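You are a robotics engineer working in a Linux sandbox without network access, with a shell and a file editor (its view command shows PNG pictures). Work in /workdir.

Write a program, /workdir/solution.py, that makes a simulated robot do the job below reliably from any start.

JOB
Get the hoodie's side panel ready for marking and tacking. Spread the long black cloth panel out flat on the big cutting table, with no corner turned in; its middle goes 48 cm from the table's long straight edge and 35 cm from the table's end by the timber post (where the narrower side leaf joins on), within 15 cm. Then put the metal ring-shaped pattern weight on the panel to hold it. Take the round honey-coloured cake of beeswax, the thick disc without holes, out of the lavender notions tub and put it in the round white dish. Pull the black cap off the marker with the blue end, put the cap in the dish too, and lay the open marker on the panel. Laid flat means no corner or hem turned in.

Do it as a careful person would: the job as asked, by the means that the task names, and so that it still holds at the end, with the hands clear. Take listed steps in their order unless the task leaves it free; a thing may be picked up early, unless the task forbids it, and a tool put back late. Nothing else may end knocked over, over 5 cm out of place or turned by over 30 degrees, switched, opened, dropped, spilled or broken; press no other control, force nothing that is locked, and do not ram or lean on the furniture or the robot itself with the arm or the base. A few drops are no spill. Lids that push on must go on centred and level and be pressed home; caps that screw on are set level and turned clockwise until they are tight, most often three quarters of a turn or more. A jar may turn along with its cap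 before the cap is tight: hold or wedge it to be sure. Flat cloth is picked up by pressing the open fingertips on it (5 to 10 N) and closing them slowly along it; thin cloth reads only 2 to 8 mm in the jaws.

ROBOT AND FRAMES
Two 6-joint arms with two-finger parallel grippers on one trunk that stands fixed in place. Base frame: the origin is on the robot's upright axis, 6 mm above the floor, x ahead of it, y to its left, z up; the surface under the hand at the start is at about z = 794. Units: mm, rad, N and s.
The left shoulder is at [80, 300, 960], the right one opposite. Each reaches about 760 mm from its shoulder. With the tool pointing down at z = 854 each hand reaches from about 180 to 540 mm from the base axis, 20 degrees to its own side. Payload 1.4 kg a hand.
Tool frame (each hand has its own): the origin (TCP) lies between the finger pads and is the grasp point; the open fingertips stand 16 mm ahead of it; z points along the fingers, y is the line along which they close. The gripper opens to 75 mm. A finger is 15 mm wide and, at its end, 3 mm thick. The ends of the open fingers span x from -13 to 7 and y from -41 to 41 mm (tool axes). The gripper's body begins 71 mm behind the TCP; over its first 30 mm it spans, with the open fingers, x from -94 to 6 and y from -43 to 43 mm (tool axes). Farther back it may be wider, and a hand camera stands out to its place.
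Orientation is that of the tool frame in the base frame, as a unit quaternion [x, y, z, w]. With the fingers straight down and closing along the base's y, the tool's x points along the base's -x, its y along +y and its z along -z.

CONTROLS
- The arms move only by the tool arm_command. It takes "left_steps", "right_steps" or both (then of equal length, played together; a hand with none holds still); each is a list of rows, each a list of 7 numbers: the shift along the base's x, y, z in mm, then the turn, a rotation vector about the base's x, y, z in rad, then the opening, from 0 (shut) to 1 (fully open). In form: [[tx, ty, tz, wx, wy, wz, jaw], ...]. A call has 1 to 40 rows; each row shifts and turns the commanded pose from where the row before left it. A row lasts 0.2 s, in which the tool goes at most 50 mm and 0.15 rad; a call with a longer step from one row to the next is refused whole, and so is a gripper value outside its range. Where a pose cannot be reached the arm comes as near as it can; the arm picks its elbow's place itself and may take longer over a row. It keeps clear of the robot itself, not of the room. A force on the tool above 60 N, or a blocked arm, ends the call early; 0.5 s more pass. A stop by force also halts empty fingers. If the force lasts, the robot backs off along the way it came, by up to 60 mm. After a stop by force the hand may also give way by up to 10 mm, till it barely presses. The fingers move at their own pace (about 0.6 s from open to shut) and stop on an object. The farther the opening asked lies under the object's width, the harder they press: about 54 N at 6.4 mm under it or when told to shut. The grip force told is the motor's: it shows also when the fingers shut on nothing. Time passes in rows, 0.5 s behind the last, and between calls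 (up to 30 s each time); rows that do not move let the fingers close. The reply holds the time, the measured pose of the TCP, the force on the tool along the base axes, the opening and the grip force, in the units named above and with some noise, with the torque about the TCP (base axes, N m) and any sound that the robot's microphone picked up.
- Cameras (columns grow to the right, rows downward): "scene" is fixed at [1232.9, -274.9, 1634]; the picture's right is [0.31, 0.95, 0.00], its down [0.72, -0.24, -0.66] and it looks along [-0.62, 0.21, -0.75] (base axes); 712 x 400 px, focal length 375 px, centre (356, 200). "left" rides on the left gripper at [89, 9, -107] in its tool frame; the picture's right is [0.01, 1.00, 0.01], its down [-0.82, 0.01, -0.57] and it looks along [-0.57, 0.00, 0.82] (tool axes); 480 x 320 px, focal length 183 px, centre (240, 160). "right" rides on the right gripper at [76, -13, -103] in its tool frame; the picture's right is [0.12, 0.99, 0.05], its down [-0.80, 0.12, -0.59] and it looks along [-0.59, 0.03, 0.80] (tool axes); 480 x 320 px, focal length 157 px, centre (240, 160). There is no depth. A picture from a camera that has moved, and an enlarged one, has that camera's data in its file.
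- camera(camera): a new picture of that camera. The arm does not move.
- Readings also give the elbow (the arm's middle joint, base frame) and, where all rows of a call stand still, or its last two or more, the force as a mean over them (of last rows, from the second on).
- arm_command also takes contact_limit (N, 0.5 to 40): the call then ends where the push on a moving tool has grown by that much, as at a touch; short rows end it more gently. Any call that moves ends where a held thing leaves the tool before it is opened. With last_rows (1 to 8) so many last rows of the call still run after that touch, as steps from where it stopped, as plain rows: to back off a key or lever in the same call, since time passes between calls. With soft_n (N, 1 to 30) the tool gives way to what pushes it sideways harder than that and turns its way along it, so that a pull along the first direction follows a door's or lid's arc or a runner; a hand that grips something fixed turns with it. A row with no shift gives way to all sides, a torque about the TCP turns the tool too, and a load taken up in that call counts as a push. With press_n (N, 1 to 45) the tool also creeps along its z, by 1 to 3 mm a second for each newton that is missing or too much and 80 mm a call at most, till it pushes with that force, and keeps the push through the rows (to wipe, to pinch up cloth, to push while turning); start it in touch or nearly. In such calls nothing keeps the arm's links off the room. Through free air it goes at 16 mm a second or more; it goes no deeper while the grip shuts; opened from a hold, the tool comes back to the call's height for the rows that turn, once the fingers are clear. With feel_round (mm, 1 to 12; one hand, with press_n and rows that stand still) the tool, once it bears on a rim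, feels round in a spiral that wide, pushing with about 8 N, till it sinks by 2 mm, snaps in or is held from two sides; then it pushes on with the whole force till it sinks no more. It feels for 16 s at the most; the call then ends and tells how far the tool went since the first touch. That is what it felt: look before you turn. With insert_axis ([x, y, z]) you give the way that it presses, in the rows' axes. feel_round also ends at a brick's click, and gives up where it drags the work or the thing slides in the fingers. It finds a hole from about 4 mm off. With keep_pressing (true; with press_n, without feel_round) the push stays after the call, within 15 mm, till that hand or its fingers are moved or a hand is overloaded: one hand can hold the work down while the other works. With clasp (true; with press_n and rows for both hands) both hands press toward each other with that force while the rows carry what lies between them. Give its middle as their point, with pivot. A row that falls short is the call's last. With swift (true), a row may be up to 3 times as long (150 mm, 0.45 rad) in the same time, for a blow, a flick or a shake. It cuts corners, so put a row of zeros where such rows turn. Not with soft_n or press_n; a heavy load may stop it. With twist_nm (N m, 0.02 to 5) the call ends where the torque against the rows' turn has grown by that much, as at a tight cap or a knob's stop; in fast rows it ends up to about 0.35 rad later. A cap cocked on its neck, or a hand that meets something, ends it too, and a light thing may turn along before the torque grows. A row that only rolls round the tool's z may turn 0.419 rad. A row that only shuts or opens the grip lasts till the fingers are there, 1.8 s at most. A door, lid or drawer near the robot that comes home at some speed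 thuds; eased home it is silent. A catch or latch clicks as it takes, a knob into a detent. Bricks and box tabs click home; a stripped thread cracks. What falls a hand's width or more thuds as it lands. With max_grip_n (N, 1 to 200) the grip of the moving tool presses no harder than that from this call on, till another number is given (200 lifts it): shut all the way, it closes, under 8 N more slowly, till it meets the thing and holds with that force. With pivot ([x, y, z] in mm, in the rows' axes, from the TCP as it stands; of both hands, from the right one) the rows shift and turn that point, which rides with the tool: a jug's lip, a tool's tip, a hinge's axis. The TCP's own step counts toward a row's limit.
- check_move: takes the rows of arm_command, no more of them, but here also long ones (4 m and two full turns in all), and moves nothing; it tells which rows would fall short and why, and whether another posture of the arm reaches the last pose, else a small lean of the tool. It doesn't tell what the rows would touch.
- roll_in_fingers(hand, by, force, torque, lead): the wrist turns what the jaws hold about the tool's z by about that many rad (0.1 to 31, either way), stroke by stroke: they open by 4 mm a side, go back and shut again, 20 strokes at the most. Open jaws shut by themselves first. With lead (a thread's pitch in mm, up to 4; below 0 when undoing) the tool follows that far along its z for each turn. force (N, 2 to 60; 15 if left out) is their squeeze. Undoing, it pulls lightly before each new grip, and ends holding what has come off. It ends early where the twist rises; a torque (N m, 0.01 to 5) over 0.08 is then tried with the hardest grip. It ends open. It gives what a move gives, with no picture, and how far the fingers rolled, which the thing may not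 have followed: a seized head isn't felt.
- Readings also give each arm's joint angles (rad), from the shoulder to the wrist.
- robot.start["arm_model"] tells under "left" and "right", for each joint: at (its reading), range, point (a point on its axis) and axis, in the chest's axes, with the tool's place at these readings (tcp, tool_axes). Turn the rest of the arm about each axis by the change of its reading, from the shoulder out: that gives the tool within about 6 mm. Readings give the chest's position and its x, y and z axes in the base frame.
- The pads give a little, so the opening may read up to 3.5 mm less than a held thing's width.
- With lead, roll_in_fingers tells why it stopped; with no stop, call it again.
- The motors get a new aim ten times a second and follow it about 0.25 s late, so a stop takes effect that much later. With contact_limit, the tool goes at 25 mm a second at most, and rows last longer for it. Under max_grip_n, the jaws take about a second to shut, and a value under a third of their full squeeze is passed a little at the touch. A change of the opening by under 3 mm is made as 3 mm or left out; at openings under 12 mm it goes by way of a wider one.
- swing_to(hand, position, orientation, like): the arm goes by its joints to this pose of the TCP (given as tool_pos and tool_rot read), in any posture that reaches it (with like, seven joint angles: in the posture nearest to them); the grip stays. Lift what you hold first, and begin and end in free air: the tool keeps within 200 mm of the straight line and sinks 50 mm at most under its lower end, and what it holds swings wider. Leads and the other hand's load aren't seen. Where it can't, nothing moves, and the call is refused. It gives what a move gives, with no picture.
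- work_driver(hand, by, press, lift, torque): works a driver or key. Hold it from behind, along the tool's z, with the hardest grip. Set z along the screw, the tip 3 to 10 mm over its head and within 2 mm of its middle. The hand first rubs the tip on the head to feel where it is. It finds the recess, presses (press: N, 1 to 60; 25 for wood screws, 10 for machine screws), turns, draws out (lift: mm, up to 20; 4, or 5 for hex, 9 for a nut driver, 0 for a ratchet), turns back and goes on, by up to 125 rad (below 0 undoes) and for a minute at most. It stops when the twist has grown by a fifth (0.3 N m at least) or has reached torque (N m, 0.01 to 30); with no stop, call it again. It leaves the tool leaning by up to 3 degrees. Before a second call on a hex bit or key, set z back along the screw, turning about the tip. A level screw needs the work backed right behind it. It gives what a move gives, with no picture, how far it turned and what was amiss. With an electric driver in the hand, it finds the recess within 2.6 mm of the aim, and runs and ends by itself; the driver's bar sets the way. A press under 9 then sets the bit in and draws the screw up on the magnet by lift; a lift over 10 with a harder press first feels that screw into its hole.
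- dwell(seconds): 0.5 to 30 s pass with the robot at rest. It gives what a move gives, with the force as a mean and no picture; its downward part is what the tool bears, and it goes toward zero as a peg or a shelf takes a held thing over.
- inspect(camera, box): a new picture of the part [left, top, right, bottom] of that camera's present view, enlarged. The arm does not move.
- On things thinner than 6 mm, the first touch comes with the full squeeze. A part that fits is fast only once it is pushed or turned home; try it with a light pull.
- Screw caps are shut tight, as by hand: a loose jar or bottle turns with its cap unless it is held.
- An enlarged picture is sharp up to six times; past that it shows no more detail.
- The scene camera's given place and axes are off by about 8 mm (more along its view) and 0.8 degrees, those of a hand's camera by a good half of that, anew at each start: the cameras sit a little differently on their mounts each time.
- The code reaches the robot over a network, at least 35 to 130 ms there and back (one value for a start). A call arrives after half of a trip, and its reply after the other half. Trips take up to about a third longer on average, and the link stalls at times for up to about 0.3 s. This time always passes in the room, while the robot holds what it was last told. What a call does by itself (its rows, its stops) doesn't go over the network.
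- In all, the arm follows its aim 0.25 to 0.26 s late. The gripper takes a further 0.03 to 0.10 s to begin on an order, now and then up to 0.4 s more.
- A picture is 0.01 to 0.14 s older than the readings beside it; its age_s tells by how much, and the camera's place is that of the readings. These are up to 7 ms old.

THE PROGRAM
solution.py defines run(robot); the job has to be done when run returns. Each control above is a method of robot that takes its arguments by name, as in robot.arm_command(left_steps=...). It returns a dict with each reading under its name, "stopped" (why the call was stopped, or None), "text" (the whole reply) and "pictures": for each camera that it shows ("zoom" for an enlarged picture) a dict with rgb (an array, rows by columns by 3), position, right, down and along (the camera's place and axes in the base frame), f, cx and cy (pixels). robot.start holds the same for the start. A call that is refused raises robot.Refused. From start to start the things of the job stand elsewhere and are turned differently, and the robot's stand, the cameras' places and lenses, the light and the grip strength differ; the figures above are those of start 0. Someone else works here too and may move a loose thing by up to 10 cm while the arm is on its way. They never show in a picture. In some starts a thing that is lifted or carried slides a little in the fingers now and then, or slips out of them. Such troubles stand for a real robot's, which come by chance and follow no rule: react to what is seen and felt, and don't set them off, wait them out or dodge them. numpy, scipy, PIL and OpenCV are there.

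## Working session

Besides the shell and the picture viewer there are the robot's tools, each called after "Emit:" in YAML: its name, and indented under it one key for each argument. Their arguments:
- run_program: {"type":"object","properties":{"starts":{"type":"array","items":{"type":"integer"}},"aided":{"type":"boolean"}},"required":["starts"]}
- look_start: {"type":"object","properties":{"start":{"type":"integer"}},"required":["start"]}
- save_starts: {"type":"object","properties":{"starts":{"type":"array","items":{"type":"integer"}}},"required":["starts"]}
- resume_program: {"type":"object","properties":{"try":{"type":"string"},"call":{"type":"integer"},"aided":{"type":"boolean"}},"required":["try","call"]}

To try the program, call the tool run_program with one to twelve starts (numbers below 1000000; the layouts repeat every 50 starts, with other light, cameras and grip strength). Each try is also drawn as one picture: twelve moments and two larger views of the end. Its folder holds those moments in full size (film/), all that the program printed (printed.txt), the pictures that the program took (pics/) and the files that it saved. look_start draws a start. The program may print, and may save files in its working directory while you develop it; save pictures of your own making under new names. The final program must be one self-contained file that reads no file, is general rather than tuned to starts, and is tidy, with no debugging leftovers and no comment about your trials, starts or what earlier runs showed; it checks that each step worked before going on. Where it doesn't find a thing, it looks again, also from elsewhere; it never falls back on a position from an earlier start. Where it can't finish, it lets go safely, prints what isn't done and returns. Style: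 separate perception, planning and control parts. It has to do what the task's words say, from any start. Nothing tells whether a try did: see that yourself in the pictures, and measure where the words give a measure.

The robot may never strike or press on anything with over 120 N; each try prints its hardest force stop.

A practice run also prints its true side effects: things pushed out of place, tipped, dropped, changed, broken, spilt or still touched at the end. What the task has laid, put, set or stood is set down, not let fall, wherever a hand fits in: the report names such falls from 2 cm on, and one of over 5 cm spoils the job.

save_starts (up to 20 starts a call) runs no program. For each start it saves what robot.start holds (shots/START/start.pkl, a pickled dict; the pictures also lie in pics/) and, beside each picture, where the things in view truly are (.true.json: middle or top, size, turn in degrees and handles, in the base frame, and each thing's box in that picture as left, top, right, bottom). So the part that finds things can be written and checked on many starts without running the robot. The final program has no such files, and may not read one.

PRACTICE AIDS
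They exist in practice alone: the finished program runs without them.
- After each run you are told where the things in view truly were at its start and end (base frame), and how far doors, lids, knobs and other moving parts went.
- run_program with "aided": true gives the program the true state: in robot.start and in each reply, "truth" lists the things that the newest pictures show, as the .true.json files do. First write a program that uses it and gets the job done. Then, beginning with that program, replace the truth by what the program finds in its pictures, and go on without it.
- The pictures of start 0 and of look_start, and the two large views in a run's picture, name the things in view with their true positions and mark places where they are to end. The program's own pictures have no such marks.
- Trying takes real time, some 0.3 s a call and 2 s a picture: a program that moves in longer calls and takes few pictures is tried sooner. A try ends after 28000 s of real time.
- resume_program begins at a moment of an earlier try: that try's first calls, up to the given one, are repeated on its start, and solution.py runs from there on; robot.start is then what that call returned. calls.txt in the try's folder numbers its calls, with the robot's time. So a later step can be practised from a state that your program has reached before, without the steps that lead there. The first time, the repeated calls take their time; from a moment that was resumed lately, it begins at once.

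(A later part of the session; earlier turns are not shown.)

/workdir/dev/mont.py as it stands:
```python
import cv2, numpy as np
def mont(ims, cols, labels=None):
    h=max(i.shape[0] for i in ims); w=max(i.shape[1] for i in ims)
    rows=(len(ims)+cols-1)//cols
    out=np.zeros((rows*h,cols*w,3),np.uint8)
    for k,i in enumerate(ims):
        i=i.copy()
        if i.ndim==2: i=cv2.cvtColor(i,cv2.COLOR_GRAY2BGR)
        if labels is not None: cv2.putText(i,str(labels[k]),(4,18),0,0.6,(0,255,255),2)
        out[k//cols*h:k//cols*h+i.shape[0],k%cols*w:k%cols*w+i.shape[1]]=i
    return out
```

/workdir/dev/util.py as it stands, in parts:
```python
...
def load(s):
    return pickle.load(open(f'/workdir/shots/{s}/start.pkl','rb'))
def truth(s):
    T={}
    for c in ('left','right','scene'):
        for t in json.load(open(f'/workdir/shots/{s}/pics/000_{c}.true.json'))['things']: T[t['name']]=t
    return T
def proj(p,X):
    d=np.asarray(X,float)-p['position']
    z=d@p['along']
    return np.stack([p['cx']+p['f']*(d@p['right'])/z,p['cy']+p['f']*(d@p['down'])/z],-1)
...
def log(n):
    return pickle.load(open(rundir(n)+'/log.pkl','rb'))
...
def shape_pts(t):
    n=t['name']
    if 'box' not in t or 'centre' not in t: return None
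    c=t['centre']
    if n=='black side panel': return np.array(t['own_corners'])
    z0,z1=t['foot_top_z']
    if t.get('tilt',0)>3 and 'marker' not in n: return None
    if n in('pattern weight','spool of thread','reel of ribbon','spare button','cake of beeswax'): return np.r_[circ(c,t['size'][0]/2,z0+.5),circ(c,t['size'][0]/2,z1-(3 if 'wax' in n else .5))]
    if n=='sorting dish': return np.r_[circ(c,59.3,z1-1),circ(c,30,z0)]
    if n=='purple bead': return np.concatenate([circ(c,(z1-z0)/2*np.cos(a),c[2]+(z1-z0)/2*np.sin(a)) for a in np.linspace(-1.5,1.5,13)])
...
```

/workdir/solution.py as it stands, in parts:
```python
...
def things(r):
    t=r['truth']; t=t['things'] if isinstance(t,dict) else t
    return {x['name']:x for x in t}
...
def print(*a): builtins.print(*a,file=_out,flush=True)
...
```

View /workdir/view/a.png

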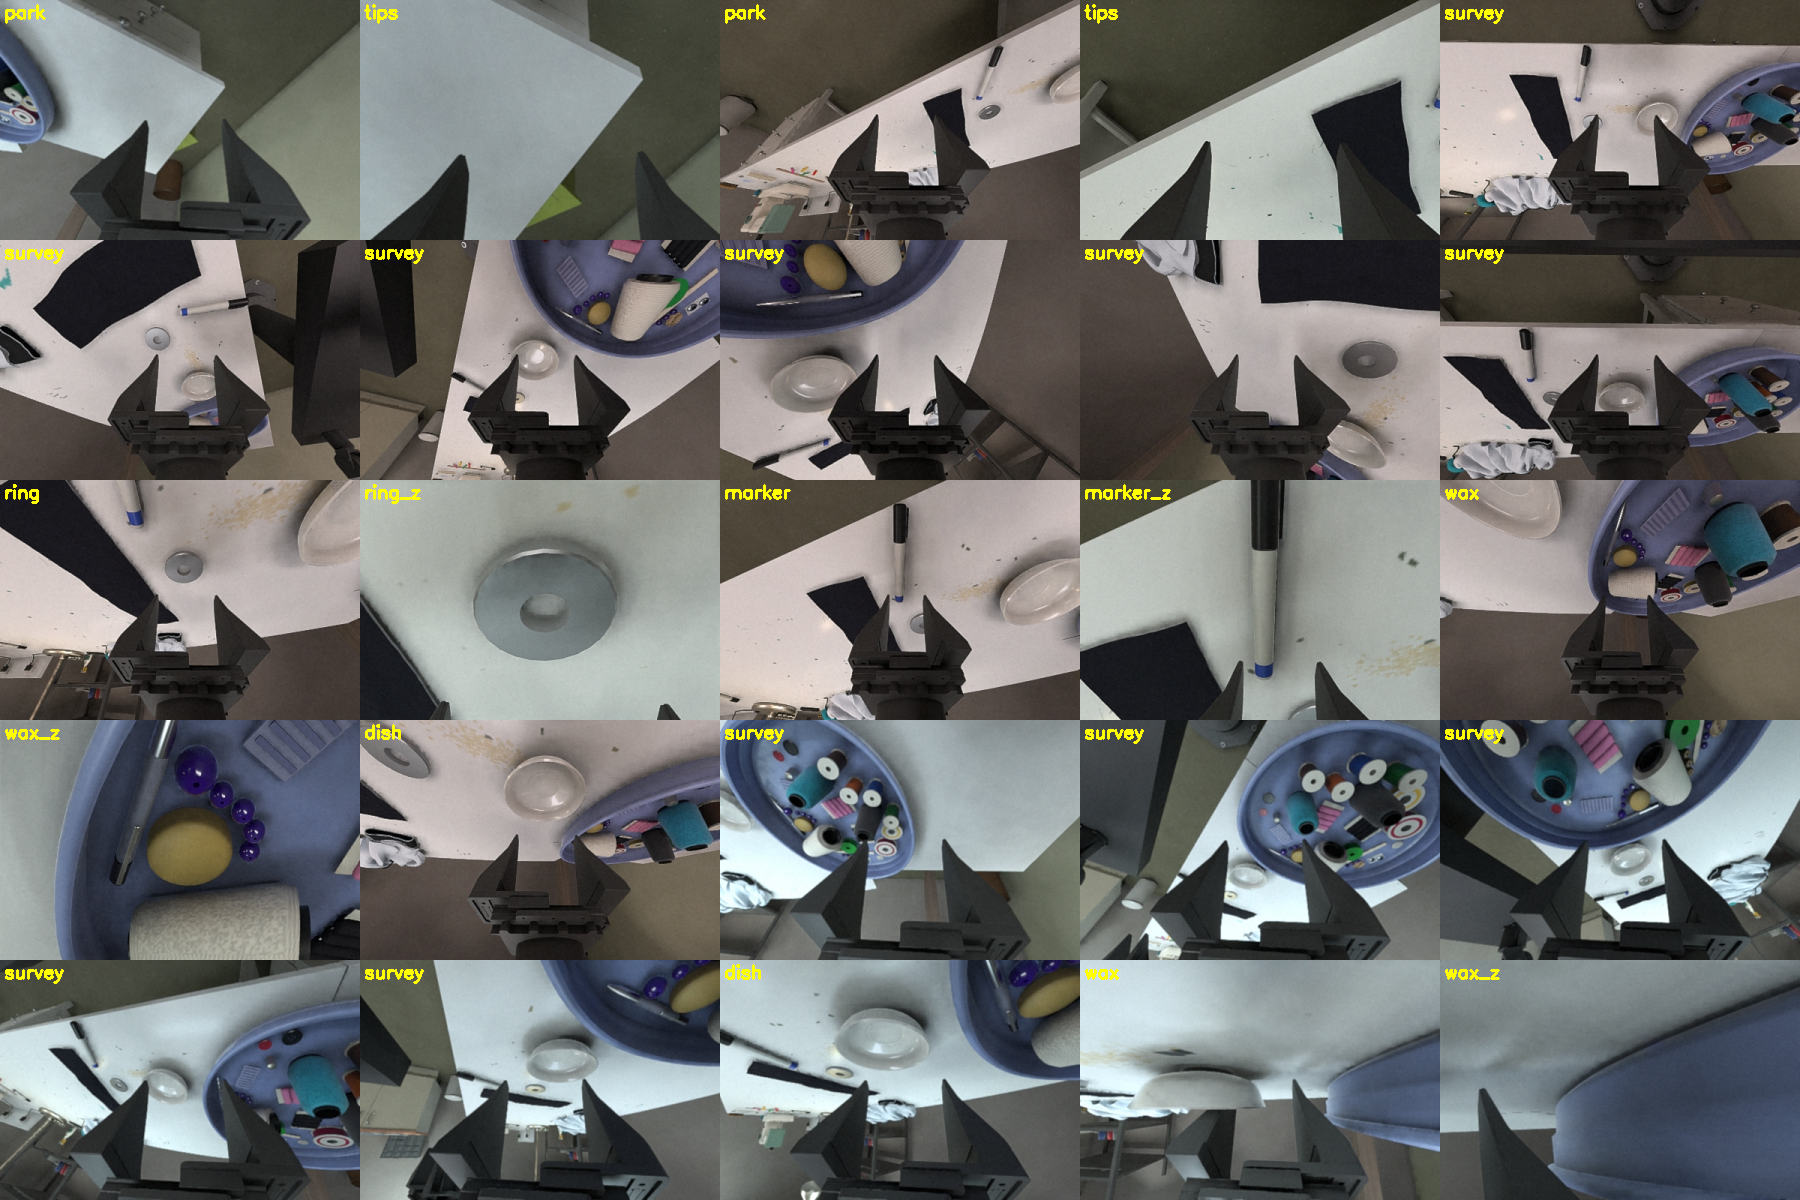

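```bash
cd /workdir; grep short runs/008*/trace.txt | cut -c1-100
mkdir -p src; cat > src/10_base.py <<'E'
"""Gets a hoodie's side panel ready for marking and tacking, with a two-armed robot.

The panel is slid flat to its place and weighted with the ring, the beeswax goes into the dish,
and the marker is uncapped: its cap goes into the dish, the open marker onto the panel.

Parts: geometry and robot model, perception, planning, control, and the job itself.
Lengths are in mm, angles in rad and forces in N, all in the robot's base frame.
"""
import itertools
from dataclasses import dataclass, replace

import cv2
import numpy as np
from scipy import ndimage
from scipy.optimize import least_squares
from scipy.spatial.transform import Rotation

DEG = np.pi / 180
UP = np.array([0.0, 0.0, 1.0])

# What the job asks for.
GOAL_FROM_EDGE, GOAL_FROM_END, GOAL_TOLERANCE = 480.0, 350.0, 150.0

# Nominal sizes of the furniture and the things.
TABLE_Z = 794.0
LEAF_WIDTH = 480.0
PANEL_LENGTH, PANEL_WIDTH = 337.0, 112.0
RING_RADIUS, RING_HOLE, RING_HEIGHT = 31.0, 10.5, 8.0
WAX_RADIUS, WAX_HEIGHT = 22.0, 16.0
DISH_RADIUS, DISH_HEIGHT, DISH_FLOOR = 58.5, 36.0, 7.0
TUB_HEIGHT, TUB_FLOOR = 52.0, 4.0
MARKER_RADIUS, MARKER_LENGTH, CAP_LENGTH = 7.5, 127.0, 38.0
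BAND_TO_END, BAND_TO_CAP = 9.0, 90.0      # from the middle of the marker's blue band


# ======================================================================================
# Geometry and robot model
# ======================================================================================

def norm(vector):
    return float(np.linalg.norm(vector))


def unit(vector):
    return np.asarray(vector, float) / norm(vector)


def flat(vector):
    """The horizontal part of a vector, or of an array of vectors."""
    return np.asarray(vector, float) * [1, 1, 0]


def at_height(point, z):
    return flat(point) + z * UP


def heading(yaw):
    return np.array([np.cos(yaw), np.sin(yaw), 0.0])


def yaw_of(vector):
    return float(np.arctan2(vector[1], vector[0]))


def wrap(angle, period=2 * np.pi):
    return (angle + period / 2) % period - period / 2


def turn(rotation_vector):
    return cv2.Rodrigues(np.asarray(rotation_vector, float))[0]


def turn_of(matrix):
    return Rotation.from_matrix(matrix).as_rotvec()


def angle_about(axis, start, end):
    """The signed angle about a unit axis from one vector to another."""
    return float(np.arctan2(np.linalg.det([axis, start, end]),
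                            start @ end - (start @ axis) * (end @ axis)))


def attitude(yaw, tilt=0.0, roll=0.0):
    """Tool axes for fingers that point down, tilted toward the heading and rolled about it.

    The hand's camera is then behind the fingers and looks along the heading.
    """
    return turn(yaw * UP) @ turn([roll, 0, 0]) @ turn([0, -tilt, 0]) @ np.diag([-1.0, 1.0, -1.0])


def box(xs, ys, zs):
    return np.array(list(itertools.product(xs, ys, zs)), float)


MAX_OPENING = 75.0
# Cross-sections of a finger in the tool frame: z, least x, greatest x, thickness.
FINGER_SECTIONS = ((16, -5, 6, 2.5), (-11, -30, 6, 9), (-34, -52, 6, 17), (-50, -97, 6, 24),
                   (-66, -97, 6, 24))


def finger_parts(opening, side):
    """The convex pieces of one finger (side -1 or 1), as corner points in the tool frame."""
    sections = [box((back, front), (side * opening / 2, side * (opening / 2 + thick)), (z,))
                for z, back, front, thick in FINGER_SECTIONS]
    return [np.vstack(pair) for pair in zip(sections, sections[1:])]


def hand_parts(opening):
    """The convex pieces of a hand without its camera."""
    return [*finger_parts(opening, -1), *finger_parts(opening, 1),
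            box((-97, 6), (-46, 46), (-58, -86)), box((-90, -14), (-30, 30), (-86, -135)),
            box((-120, 0), (-45, 45), (-135, -200))]


CAMERA_PARTS = [box((74, 106), (-24, 24), (-100, -130)), box((-14, 80), (-14, 14), (-116, -130))]


class Chain:
    """Kinematics of one arm: a yaw joint, three pitch joints, a side joint and a roll joint."""

    def __init__(self, model, chest):
        self.used = [i for i, axis in enumerate(model["axis"]) if np.any(axis)]
        self.rest, self.limits, points, axes = (np.array(model[key], float)[self.used]
                                                for key in ("at", "range", "point", "axis"))
        self.points = points + chest
        self.axes = axes / np.linalg.norm(axes, axis=1, keepdims=True)
        self.tcp = np.array(model["tcp"]) + chest
        self.tool = Rotation.from_matrix(np.transpose(model["tool_axes"])).as_matrix()
        along = (self.points[4] - self.points[5]) @ self.axes[5]
        self.wrist = self.points[5] + along * self.axes[5]
        self.foot = self.points[0]

    def links(self, joints):
        """The joints' points and axes, the TCP and the tool's axes at these joint angles."""
        rot, shift, points, axes = np.eye(3), np.zeros(3), [], []
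        for point, axis, angle in zip(self.points, self.axes, joints - self.rest):
            points.append(rot @ point + shift)
            axes.append(rot @ axis)
            rot = rot @ turn(axis * angle)
            shift = points[-1] - rot @ point
        return np.array(points), np.array(axes), rot @ self.tcp + shift, rot @ self.tool

    def pose(self, joints):
        return self.links(joints)[2:]

    def jacobian(self, joints):
        points, axes, tcp, _ = self.links(joints)
        return np.hstack([np.cross(axes, tcp - points), axes]).T

    def solve(self, pos, rot, margin=0.0):
        """Elbow-up joint angles for a tool pose, or None if it is out of reach."""
        _, shoulder, elbow, forearm_end = self.points[:4]
        yaw_axis, pitch_axis, _, _, side_axis, roll_axis = self.axes
        wrist = pos + rot @ self.tool.T @ (self.wrist - self.tcp)
        yaw = angle_about(yaw_axis, self.wrist - self.foot, wrist - self.foot)
        undo = turn(-yaw * yaw_axis)
        wrist, change = self.foot + undo @ (wrist - self.foot), undo @ rot @ self.tool.T

        side_at_rest = angle_about(side_axis, pitch_axis, roll_axis)
        spread = np.arccos(np.clip(pitch_axis @ change @ roll_axis, -1, 1))
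        side = np.copysign(spread, side_at_rest) - side_at_rest
        swung = turn(side * side_axis)
        pitch = angle_about(pitch_axis, swung @ roll_axis, change @ roll_axis)
        pitched = turn(pitch * pitch_axis)
        roll = angle_about(roll_axis, side_axis, swung.T @ pitched.T @ change @ side_axis)

        span = wrist - pitched @ (self.wrist - forearm_end) - shoulder
        upper, fore = elbow - shoulder, forearm_end - elbow
        cosine = (span @ span - upper @ upper - fore @ fore) / (2 * norm(upper) * norm(fore))
        if abs(cosine) > np.cos(5 * margin):
            return None
        bend = np.arccos(cosine) - angle_about(pitch_axis, upper, fore)
        lift = angle_about(pitch_axis, upper + turn(bend * pitch_axis) @ fore, span)
        joints = self.rest + [yaw, lift, bend, pitch - lift - bend, side, roll]
        inside = (joints > self.limits[:, 0] + margin) & (joints < self.limits[:, 1] - margin)
        return joints if inside.all() else None

E
cat > src/20_view.py <<'E'

# ======================================================================================
# Perception: cameras and plan views
# ======================================================================================

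@dataclass
class View:
    """A picture with its camera; `hidden` marks the pixels that the robot itself covers."""
    rgb: np.ndarray
    origin: np.ndarray
    axes: np.ndarray                      # columns: right, down, along
    focal: float
    centre: np.ndarray
    hidden: np.ndarray

    @classmethod
    def of(cls, picture):
        rgb = np.asarray(picture["rgb"], np.float32)
        axes = np.column_stack([picture[key] for key in ("right", "down", "along")])
        return cls(rgb, np.array(picture["position"], float), axes, picture["f"],
                   np.array([picture["cx"], picture["cy"]]) - 0.5,
                   np.zeros(rgb.shape[:2], np.uint8))

    def moved(self, pivot, rotation, shift):
        """The same picture, with its camera turned about a pivot and shifted."""
        return replace(self, origin=pivot + rotation @ (self.origin - pivot) + shift,
                       axes=rotation @ self.axes)

    def depth(self, points):
        return (points - self.origin) @ self.axes[:, 2]

    def project(self, points):
        local = (points - self.origin) @ self.axes
        return self.centre + self.focal * local[..., :2] / np.maximum(local[..., 2:], 1.0)

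    def on_plane(self, pixels, z):
        """Where the rays through these pixels meet the horizontal plane at height z."""
        rays = (pixels - self.centre) / self.focal @ self.axes[:, :2].T + self.axes[:, 2]
        return self.origin + rays * ((z - self.origin[2]) / rays[..., 2])[..., None]

    def hide(self, parts, margin):
        """Marks convex parts as covering the picture, with a margin in mm around them."""
        for part in parts:
            ahead = part[self.depth(part) > 8]
            if len(ahead) >= 3:
                outline = cv2.convexHull(self.project(ahead).astype(np.int32))
                pad = margin * self.focal / self.depth(ahead).max()
                cv2.fillConvexPoly(self.hidden, outline, 1)
                cv2.polylines(self.hidden, [outline], True, 1, int(min(2 * pad + 1, 200)))


class Plan:
    """A view redrawn from straight above; it is true to scale for things at its height.

    Rows run along the heading `yaw`, columns to the left of it. Colours are relative to the
    table's white.
    """

    def __init__(self, view, middle, half_size, step, yaw=0.0):
        self.step = step
        self.axes = np.array([heading(yaw), heading(yaw + np.pi / 2)])
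        half_size = np.broadcast_to(half_size, 2)
        self.corner = np.asarray(middle, float) - half_size @ self.axes
        self.points = self.world(np.stack(np.indices((2 * half_size / step).astype(int) + 1), -1))
        pixels = np.clip(view.project(self.points), -9, 9999).astype(np.float32)
        blur = 0.35 * step * view.focal / max(norm(middle - view.origin), 1.0)
        rgb = cv2.remap(cv2.GaussianBlur(view.rgb, (0, 0), blur), pixels, None, cv2.INTER_LINEAR,
                        borderMode=cv2.BORDER_REPLICATE)
        covered = cv2.remap(view.hidden, pixels, None, cv2.INTER_NEAREST, borderValue=1)
        self.seen = (covered == 0) & (view.depth(self.points) > 10)
        sample = rgb[self.seen] if self.seen.any() else rgb.reshape(-1, 3)
        paleness = sample.min(axis=1)
        white = np.median(sample[paleness >= np.percentile(paleness, 75)], axis=0)
        self.rgb = (rgb + 4) / (white + 4)
        self.grey = self.rgb.mean(axis=2)

    def world(self, cells):
        return self.corner + self.step * np.asarray(cells, float) @ self.axes

    def cells(self, points):
        return (points - self.corner) @ self.axes.T / self.step

    def sample(self, layer, points):
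        """A layer's values under points in the base frame."""
        cells = np.moveaxis(self.cells(np.atleast_2d(points)), -1, 0)
        return ndimage.map_coordinates(np.asarray(layer, float), cells, order=1, mode="nearest")

    def smooth(self, layer, size):
        return cv2.GaussianBlur(layer.astype(np.float32), (0, 0), size / self.step)

    def disc(self, radius):
        width = 2 * int(round(radius / self.step)) + 1
        return cv2.getStructuringElement(cv2.MORPH_ELLIPSE, (width, width))

    def morph(self, mask, operation, radius):
        return cv2.morphologyEx(mask.astype(np.uint8), operation, self.disc(radius)) > 0

    def tint(self, first, second):
        """The log ratio of two colour channels, damped in the dark."""
        rgb = self.smooth(self.rgb, 1.0) + 0.03
        return np.log(rgb[..., first] / rgb[..., second])

    def blobs(self, mask, least_area):
        """The mask's connected parts of at least this area, the largest first."""
        count, labels, stats, _ = cv2.connectedComponentsWithStats(mask.astype(np.uint8))
        areas = stats[:, cv2.CC_STAT_AREA] * self.step ** 2
        return [labels == i for i in sorted(range(1, count), key=lambda i: -areas[i])
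                if areas[i] >= least_area]

    def outline(self, mask):
        contours, _ = cv2.findContours(mask.astype(np.uint8), cv2.RETR_EXTERNAL,
                                       cv2.CHAIN_APPROX_NONE)
        return self.world(max(contours, key=len)[:, 0, ::-1])

    def edge_field(self):
        """Edges as complex numbers: twice the angle of their normal, and a strength up to 1.

        Whether an edge runs from dark to bright or the other way makes no difference.
        """
        image = self.smooth(np.log(self.rgb + 0.1), max(0.8, 0.6 * self.step))
        along, across = np.gradient(image, self.step, axis=(0, 1))
        field = ((along + 1j * across) ** 2).mean(axis=2)
        power = (along ** 2 + across ** 2).mean(axis=2)
        clear = self.morph(self.seen, cv2.MORPH_ERODE, 2 * self.step)
        noise = 6 * np.percentile(power[clear], 30) if clear.any() else 1.0
        return clear * field / (power + noise + 0.006 ** 2)

E
cat > src/30_find.py <<'E'

# ======================================================================================
# Perception: finding the things
# ======================================================================================

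RED, GREEN, BLUE = range(3)
WORK_MIDDLE, WORK_HALF_SIZE = np.array([540.0, -100.0, 0.0]), (420, 640)


@dataclass
class Table:
    """The cutting table's frame: it starts at the corner of the long edge and the end."""
    corner: np.ndarray
    yaw: float

    @property
    def goal(self):
        return (self.corner + GOAL_FROM_EDGE * heading(self.yaw)
                - GOAL_FROM_END * heading(self.yaw + np.pi / 2))


@dataclass
class Panel:
    middle: np.ndarray
    yaw: float                            # of the long side, pointing away from the robot
    length: float
    area: float
    outline: np.ndarray


@dataclass
class Marker:
    band: np.ndarray                      # the middle of the blue band, on the axis
    axis: np.ndarray                      # from the band toward the tip
    capped: bool


def plan_for(view, z, near=None, reach=140.0):
    """A plan at height z: of the whole work area, or a finer one around a place."""
    if near is None:
        return Plan(view, at_height(WORK_MIDDLE, z), WORK_HALF_SIZE, 2.0)
    return Plan(view, at_height(near, z), reach, 1.0)


def black_mask(plan):
    return plan.seen & (plan.smooth(plan.grey, plan.step / 2) < 0.42)


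def tub_mask(plan):
    """The cells that the lavender tub covers."""
    lavender = plan.seen & (plan.tint(BLUE, RED) > 0.2) & (plan.rgb[..., BLUE] > 0.27)
    lavender &= (plan.tint(BLUE, GREEN) > 0.16) & (plan.grey < 0.85)
    lavender = plan.morph(plan.morph(lavender, cv2.MORPH_OPEN, 3), cv2.MORPH_CLOSE, 8)
    mask = np.zeros(lavender.shape, np.uint8)
    for blob in plan.blobs(lavender, 1500)[:1]:
        cv2.fillConvexPoly(mask, cv2.convexHull(cv2.findNonZero(blob.astype(np.uint8))), 1)
    return mask > 0


def find_tub(view, table_z):
    """The outline of the tub's rim, or None."""
    plan = Plan(view, at_height(WORK_MIDDLE, table_z + TUB_HEIGHT), WORK_HALF_SIZE, 3.0)
    mask = tub_mask(plan)
    return plan.outline(mask) if mask.sum() * plan.step ** 2 > 60000 else None


def find_long_edge(view, table_z):
    """Points along the table's long straight edge, which faces the robot, or None."""
    plan = Plan(view, np.array([260, -100, table_z]), (220, 600), 2.0)
    grey = plan.smooth(plan.rgb.min(axis=2), 2.0)
    usable = plan.morph(plan.seen & ~tub_mask(plan), cv2.MORPH_ERODE, 8)
    rise = np.gradient(grey, axis=0) * usable * (np.roll(grey, -4, axis=0) > 0.5)
    crest = (rise > 0.04) & (rise == ndimage.maximum_filter1d(rise, 9, axis=0))
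    crest[[0, -1]] = False
    rows, columns = np.nonzero(crest)
    if len(rows) < 100:
        return None
    before, top, after = (rise[rows + k, columns] for k in (-1, 0, 1))
    rows = rows + 0.5 * (before - after) / (before - 2 * top + after - 1e-9)
    points = plan.world(np.column_stack([rows, columns]))
    best = np.zeros(len(points), bool)
    for yaw in np.arange(-20, 20, 0.4) * DEG:
        offsets = points @ heading(yaw)
        counts = np.bincount(((offsets - offsets.min()) / 3).astype(int))
        close = abs(offsets - offsets.min() - 3 * counts.argmax() - 1.5) < 3
        best = max(best, close, key=np.sum)
    return points[best] if best.sum() >= 100 else None


def line_normal(points):
    """The horizontal normal, pointing away from the robot, of the line through the points."""
    normal = np.linalg.svd((points - points.mean(axis=0))[:, :2], full_matrices=False)[2][1]
    return np.append(normal * np.sign(normal[0]), 0.0)


def find_table(view, table_z):
    """The table's frame, from its long edge and the piece of its end beyond the side leaf."""
    edge = find_long_edge(view, table_z)
    if edge is None:
        return None
    inward = line_normal(edge)
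    foot = at_height(inward * (edge.mean(axis=0) @ inward), table_z)
    plan = Plan(view, foot + (LEAF_WIDTH + 85) * inward, (70, 600), 2.0, yaw_of(inward))
    grey = plan.smooth(plan.rgb.min(axis=2), 2.0)
    drop = -np.gradient(grey, axis=1) * plan.morph(plan.seen, cv2.MORPH_ERODE, 6)
    top = np.roll(grey, 6, axis=1)
    beyond = np.roll(ndimage.maximum_filter1d(plan.smooth(grey * plan.seen, 8), 61, axis=1), -42, 1)
    crest = (drop > 0.035) & (top > 0.5) & (beyond < 0.75 * top)
    run = ndimage.maximum_filter1d(crest, 3, axis=1).sum(axis=0) * plan.step
    if run.max() < 70:
        return None
    column = ndimage.gaussian_filter1d((drop * crest).sum(axis=0) * (run > 0.8 * run.max()), 2)
    return Table(foot + (column.argmax() * plan.step - 600) * plan.axes[1], yaw_of(inward))


def panel_mask(plan):
    """The cells of the black panel, whole or in part, with what lies on it; or None."""
    black = plan.morph(black_mask(plan) & ~tub_mask(plan), cv2.MORPH_OPEN, 4)
    for blob in plan.blobs(black, 0.35 * PANEL_LENGTH * PANEL_WIDTH):
        blob = ndimage.binary_fill_holes(blob)
        short, long = sorted(cv2.minAreaRect(cv2.findNonZero(blob.astype(np.uint8)))[1])
        around = plan.morph(blob, cv2.MORPH_DILATE, 14) & ~plan.morph(blob, cv2.MORPH_DILATE, 8)
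        on_white = np.mean((plan.grey[around] > 0.5) & plan.seen[around]) > 0.5
        fits = short * plan.step < 1.9 * PANEL_WIDTH and long * plan.step < 1.3 * PANEL_LENGTH
        if fits and on_white and np.median(plan.grey[blob]) < 0.27:
            return blob
    return None


def find_panel(view, table_z):
    """The panel, if the view shows all of it."""
    plan = plan_for(view, table_z + 1)
    mask = panel_mask(plan)
    if mask is None or np.mean(~plan.seen[plan.morph(mask, cv2.MORPH_GRADIENT, 4)]) > 0.02:
        return None
    points = plan.points[mask]
    middle = points.mean(axis=0)
    yaw = wrap(yaw_of(line_normal(points)) + 70 * DEG, np.pi) + 20 * DEG
    length = np.sqrt(12) * np.std(points @ heading(yaw))
    return Panel(middle, yaw, length, mask.sum() * plan.step ** 2, plan.outline(mask))


def circle_score(plan, field, radius, slack):
    """For each cell, how fully a circle of this radius around it is drawn by edges (0 to 1)."""
    half = int((radius + 3 * slack) / plan.step) + 1
    rows, columns = np.mgrid[-half:half + 1, -half:half + 1] * plan.step
    weight = np.exp(-0.5 * ((np.hypot(rows, columns) - radius) / slack) ** 2)
    kernel = weight / weight.sum() * np.exp(2j * np.arctan2(columns, rows))
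    return sum(cv2.filter2D(part(field).astype(np.float32), -1, part(kernel).astype(np.float32),
                            borderType=cv2.BORDER_CONSTANT) for part in (np.real, np.imag))


def peak(plan, score, least):
    """The place of the highest score, finer than a cell; None if it is lower than `least`."""
    cell = np.unravel_index(score.argmax(), score.shape)
    if score[cell] < least:
        return None
    close = np.linalg.norm(plan.points - plan.points[cell], axis=2) < 5
    weights = np.maximum(score[close] - 0.8 * score[cell], 0)
    return weights @ plan.points[close] / weights.sum()


def find_ring(view, table_z, near=None):
    """The middle of the ring weight's top. It mirrors the room, so only its shape is used."""
    plan = plan_for(view, table_z + RING_HEIGHT, near)
    field = plan.edge_field()
    rim = np.maximum(circle_score(plan, field, RING_RADIUS - 0.5, 1.0), 0)
    hole = np.maximum(circle_score(plan, field, RING_HOLE, 0.8), 0)
    return peak(plan, np.cbrt(rim * rim * hole) * ~tub_mask(plan), 0.4)


def find_dish(view, table_z, near=None):
    """The middle of the white dish's rim."""
    plan = plan_for(view, table_z + DISH_HEIGHT, near, 170.0)
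    score = circle_score(plan, plan.edge_field(), DISH_RADIUS, 1.3)
    white = plan.smooth((plan.rgb.min(axis=2) > 0.4) | ~plan.seen, 30) > 0.6
    return peak(plan, score * white * ~tub_mask(plan), 0.33)


def find_wax(view, floor_z, near=None):
    """The middle of the top of the beeswax: a plain honey-coloured disc of its size."""
    plan = plan_for(view, floor_z + WAX_HEIGHT, near)
    warm, yellow = plan.tint(RED, GREEN), plan.tint(GREEN, BLUE)
    honey = plan.seen & (warm + yellow > 0.2) & (yellow > 0.09) & (warm > 0) & (warm < 0.4)
    face = plan.disc(WAX_RADIUS - 3).astype(np.float32)
    filled = cv2.filter2D(honey.astype(np.float32), -1, face / face.sum())
    rim = circle_score(plan, plan.edge_field(), WAX_RADIUS - 0.5, 0.8)
    return peak(plan, rim * (filled > 0.8), 0.25)


def find_marker(view, axis_z, near=None):
    """The lying marker with the blue end: a blue band with a white barrel running from it."""
    plan = plan_for(view, axis_z, near, 200.0)
    blue = plan.seen & (plan.tint(BLUE, RED) > 0.3) & (plan.tint(BLUE, GREEN) > 0.17)
    blue &= (plan.rgb[..., BLUE] > 0.3) & ~plan.morph(tub_mask(plan), cv2.MORPH_DILATE, 8)
    field, blueness = plan.edge_field(), plan.tint(BLUE, RED) - 0.25
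    yaws = np.arange(0, 360, 1.0) * DEG
    axes = np.array([heading(yaw) for yaw in yaws])

    def strip(layer, band, start, end, aside=0.0):
        """The layer's mean along a stretch of the marker, for each way that it might point."""
        points = band + np.linspace(start, end, 16)[:, None, None] * axes
        return plan.sample(layer, points + aside * np.cross(UP, axes)).mean(axis=0)

    best_score, best = 0.4, None
    for blob in plan.blobs(blue, 40)[:12]:
        if blob.sum() * plan.step ** 2 > 700:
            continue
        band = np.average(plan.points[blob], axis=0, weights=blueness[blob])
        sides = np.mean([np.max([-strip(field.real, band, 12, 80, side * aside) * np.cos(2 * yaws)
                                 - strip(field.imag, band, 12, 80, side * aside) * np.sin(2 * yaws)
                                 for aside in (7, 8.5, 10)], axis=0) for side in (-1, 1)], axis=0)
        white = strip((plan.grey > 0.35) | ~plan.seen, band, 15, 78)
        cap = np.mean([strip(black_mask(plan), band, BAND_TO_CAP + 6, BAND_TO_CAP + 28, aside)
                       for aside in (-7, -4, 0, 4, 7)], axis=0)
        beside = np.mean([strip(black_mask(plan), band, BAND_TO_CAP, BAND_TO_CAP + 20, aside)
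                          for aside in (-16, -13, 13, 16)], axis=0)
        score = (sides + np.maximum(cap - beside, 0)) * (white > 0.85)
        score = ndimage.gaussian_filter1d(score, 1.0, mode="wrap")
        way = score.argmax()
        if score[way] > best_score:
            best_score, best = score[way], Marker(band, axes[way], cap[way] - beside[way] > 0.55)
    return best

E
cat > build.sh <<'E'
#!/bin/bash
cd /workdir; cat src/[0-9]*.py > dev/sol.py
if [ "$1" = final ]; then cp dev/sol.py solution.py; elif [ -n "$1" ]; then cat dev/sol.py dev/wrap.py "$@" > solution.py; fi
E
chmod +x build.sh; ./build.sh; cd dev; cat > data.py <<'E'
from util import *
import sol
from sol import *
def robot_parts(r,chains,own):
    parts=[]
    for h in ('left','right'):
        R=Rot.from_quat(r[h+'_tool_rot']).as_matrix();p=np.array(r[h+'_tool_pos'])
        ps=[x@R.T+p for x in hand_parts(r[h+'_opening'])+(CAMERA_PARTS if h!=own else [])]
        P=chains[h].links(np.array(r[h+'_joint angles'])[chains[h].used])[0]
        cube=box(*[(-35,35)]*3)
        if h!=own: ps+=[np.vstack([a+cube,b+cube]) for a,b in zip(P[:4],P[1:5])]
        parts.append((ps,5 if h==own else 25))
    return parts
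def mk(p,r,chains,own):
    v=View.of(p)
    for ps,m in robot_parts(r,chains,own): v.hide(ps,m)
    return v
def runviews(d):
    L=pickle.load(open(d+'/log.pkl','rb'));S=L[0][1];last=S
    chains={h:Chain(S['arm_model'][h],np.array(S['chest position'])) for h in('left','right')}
    T={x['name']:x for x in S['truth']};out=[];cam='scene'
    for t,r in L[1:]:
        if 't' in r:
            last=r
            if 'out of reach' in r['text'] or r['stopped'] or min(r['left_tool_pos'][2],r['right_tool_pos'][2])<850: break
        for c,p in r['pictures'].items():
            if c!='zoom': cam=c
            out.append((t,cam,mk(p,last,chains,cam),last))
    return T,out,chains
def startviews(s):
    S=load(s);chains={h:Chain(S['arm_model'][h],np.array(S['chest position'])) for h in('left','right')}
    return truth(s),[('start',c,mk(p,S,chains,c),S) for c,p in S['pictures'].items()],chains
def places(T):
    z=T['left end of the cutting table']['top'][2];D=T['sorting dish'];M=T['fabric marker'];u=heading((M['yaw']+90)*DEG)
    return z,dict(ring=at_height(T['pattern weight']['centre'],z+8),dish=at_height(D.get('top',D.get('centre')),z+36),wax=at_height(T['cake of beeswax']['centre'],z+20),
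        marker=np.array(M['centre'])+54.5*u,panel=np.array(T['black side panel']['centre']),goal=np.array(T['left end of the cutting table']['top']))
def visible(v,X,r):
    P=X+r*np.array([heading(a) for a in np.arange(8)*np.pi/4]+[[0,0,0]]);uv=v.project(P).astype(int)
    H,W=v.hidden.shape
    if (uv<0).any() or (uv[:,0]>=W).any() or (uv[:,1]>=H).any(): return False
    return not v.hidden[uv[:,1],uv[:,0]].any() and unit(v.origin-X)[2]>.5
E
cat > t_det.py <<'E'
from data import *
import sys,time,collections
st=collections.defaultdict(list)
pk=sol.peak;sc=[0]
def spy(p,s,l): sc[0]=s.max(); return pk(p,s,l)
sol.peak=spy
sets=[(s,lambda s=s:startviews(s)) for s in range(0,40)]+[(d[-11:],lambda d=d:runviews(d)) for d in sorted(glob.glob('../runs/008_*'))]
for s,f in sets:
    T,V,_=f();z,P=places(T)
    for i,(t,c,v,r) in enumerate(V):
        if t in('tips',) : continue
        near=lambda n: P[n]+[10,10,0] if t.endswith('_z') and c!='scene' else None
        for n,fn,rad in(('ring',lambda:find_ring(v,z,near('ring')),31),('dish',lambda:find_dish(v,z,near('dish')),59),('wax',lambda:find_wax(v,z+4,near('wax')),22),('marker',lambda:(lambda m:m and (m.band if m.capped and m.axis[0]<-.8 else m.band+1000))(find_marker(v,z+7.5,near('marker'))),10),('panel',lambda:(lambda m:m and m.middle)(find_panel(v,z)),60),('goal',lambda:(lambda m:m and m.goal)(find_table(v,z)),0)):
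            if t.endswith('_z') and c!='scene' and n!=t[:-2]: continue
            sc[0]=0;x=fn();vis=visible(v,P[n],rad)
            if n=='panel': vis=all(visible(v,np.array(q),15) for q in T['black side panel']['own_corners']) and vis
            if n=='goal': vis=c=='scene' and t!='scene_z'
            if n=='marker': vis=vis and visible(v,P[n]-[105,0,0],20)
            if n=='wax' and c=='scene': vis=False
            tag=f'{s}:{i}{c[0]}'
            if x is None:
                if vis: st[n,'miss'].append(f'{tag}({sc[0]:.2f})')
            elif norm(flat(x-P[n]))>65: st[n,'false'+('V' if vis else '')].append(f'{tag}({sc[0]:.2f},{norm(flat(x-P[n])):.0f})')
            else: st[n,'ok'].append(sc[0])
for k in sorted(st): print(k,len(st[k]),np.percentile(st[k],[5,25,50]) if k[1]=='ok' else ' '.join(st[k][:14]).replace('008_start','r'))
E
python3 -c "
from data import *
import time
S=load(4)
for h in('left','right'):
    c=Chain(S['arm_model'][h],np.array(S['chest position']));E=[];t=time.time()
    for i in range(300):
        q=np.random.uniform([-1.2,0,.3,-.5,.5,-2],[1.2,1.3,2.2,1.5,2.6,2]);p,R=c.pose(q);s=c.solve(p,R)
        E.append(99 if s is None else norm(c.pose(s)[0]-p)+100*norm(c.pose(s)[1]-R))
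    print(np.percentile(E,[50,90,99,100]),(time.time()-t)/300)
"; time python3 t_det.py
```

```text
runs/008_start17/trace.txt:short left [ 443. -212.  929.] 22.95934440060664
runs/008_start17/trace.txt:short left [400, 0, 1000] 444.0905519805894
runs/008_start17/trace.txt:short left [477. -81. 929.] 412.12500822537277
runs/008_start35/trace.txt:short right [467. 131. 926.] 22.72239045687201
runs/008_start35/trace.txt:short right [471. -19. 916.] 378.5454148513365
runs/008_start35/trace.txt:short right [250, -500, 1000] 484.58828911026757
runs/008_start35/trace.txt:['left hand out of reach, approached as far as the arm can: row 18 (row 1
runs/008_start35/trace.txt:['left hand out of reach, approached as far as the arm can: row 6 (row 6:
[0.03 0.04 0.05 0.05] 0.00034964958826700846
[0.04 0.06 0.08 0.08] 0.0003317379951477051
('dish', 'false') 16 3:2l(0.35,377) 18:2l(0.38,256) 36:2l(0.49,180) r15:11r(0.33,304) r15:16r(0.36,277) r15:25l(0.52,242) r17:11r(0.40,507) r17:16r(0.46,251) r17:20l(0.37,428) r30:11r(0.33,222) r30:22l(0.46,66) r30:23l(0.35,174) r33:11r(0.33,157) r33:25l(0.47,211)
('dish', 'falseV') 1 13:0s(0.56,72)
('dish', 'ok') 171 [0.38 0.5  0.6 ]
('goal', 'false') 6 4:2l(0.00,647) 18:2l(0.00,372) 23:2l(0.00,481) 24:1r(0.00,80) r15:6r(0.00,85) r30:11r(0.00,716)
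('goal', 'miss') 9 14:0s(0.00) 22:0s(0.00) 23:0s(0.00) 27:0s(0.00) 34:0s(0.00) 35:0s(0.00) 38:0s(0.00) 39:0s(0.00) r35:0s(0.00)
('goal', 'ok') 45 [0. 0. 0.]
('marker', 'false') 76 0:2l(0.00,1861) 1:2l(0.00,1427) 3:1r(0.00,1407) 6:2l(0.00,1728) 11:0s(0.00,1396) 14:1r(0.00,1414) 14:2l(0.00,1743) 15:2l(0.00,1428) 16:2l(0.00,1710) 17:2l(0.00,1884) 18:0s(0.00,1806) 18:2l(0.00,1756) 19:1r(0.00,1393) 20:0s(0.00,2009)
('marker', 'falseV') 2 37:2l(0.00,1398) 38:0s(0.00,1933)
('marker', 'miss') 2 9:1r(0.00) 15:1r(0.00)
('marker', 'ok') 108 [0. 0. 0.]
('panel', 'false') 8 4:2l(0.00,400) 9:2l(0.00,302) 13:2l(0.00,346) 19:2l(0.00,404) 21:1r(0.00,801) r15:25l(0.00,383) r30:2l(0.00,634) r30:25l(0.00,351)
('panel', 'ok') 41 [0. 0. 0.]
('ring', 'false') 41 0:2l(0.91,450) 2:1r(0.72,546) 2:2l(0.53,534) 4:1r(0.92,586) 7:1r(0.94,573) 8:1r(0.69,548) 11:2l(0.50,471) 16:2l(0.53,212) 17:1r(0.43,594) 17:2l(0.41,496) 18:1r(0.41,456) 18:2l(0.42,253) 21:2l(0.47,280) 22:2l(0.51,366)
('ring', 'falseV') 15 5:1r(0.93,573) 6:1r(0.93,486) 12:1r(0.89,553) 13:1r(0.81,526) 18:0s(0.93,462) 19:1r(0.78,475) 20:0s(0.91,528) 24:0s(0.86,502) 27:1r(0.81,581) 28:1r(0.84,543) 32:0s(0.90,520) 37:1r(0.92,547) 38:0s(0.93,464) 39:0s(0.91,480)
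('ring', 'ok') 133 [0.48 0.65 0.72]
('wax', 'false') 60 0:1r(0.32,288) 2:0s(0.28,545) 3:0s(0.25,357) 3:1r(0.39,310) 4:0s(0.32,567) 5:0s(0.36,338) 6:0s(0.41,551) 7:0s(0.33,367) 8:0s(0.35,324) 10:1r(0.34,485) 11:0s(0.29,313) 13:0s(0.44,165) 16:1r(0.51,417) 17:1r(0.45,338)
('wax', 'falseV') 1 /r7:6r(0.28,517)
('wax', 'miss') 2 6:1r(-0.00) r30:6r(0.21)
('wax', 'ok') 111 [0.54 0.77 0.88]
real	2m6.019s
user	1m59.822s
sys	0m6.779s
```

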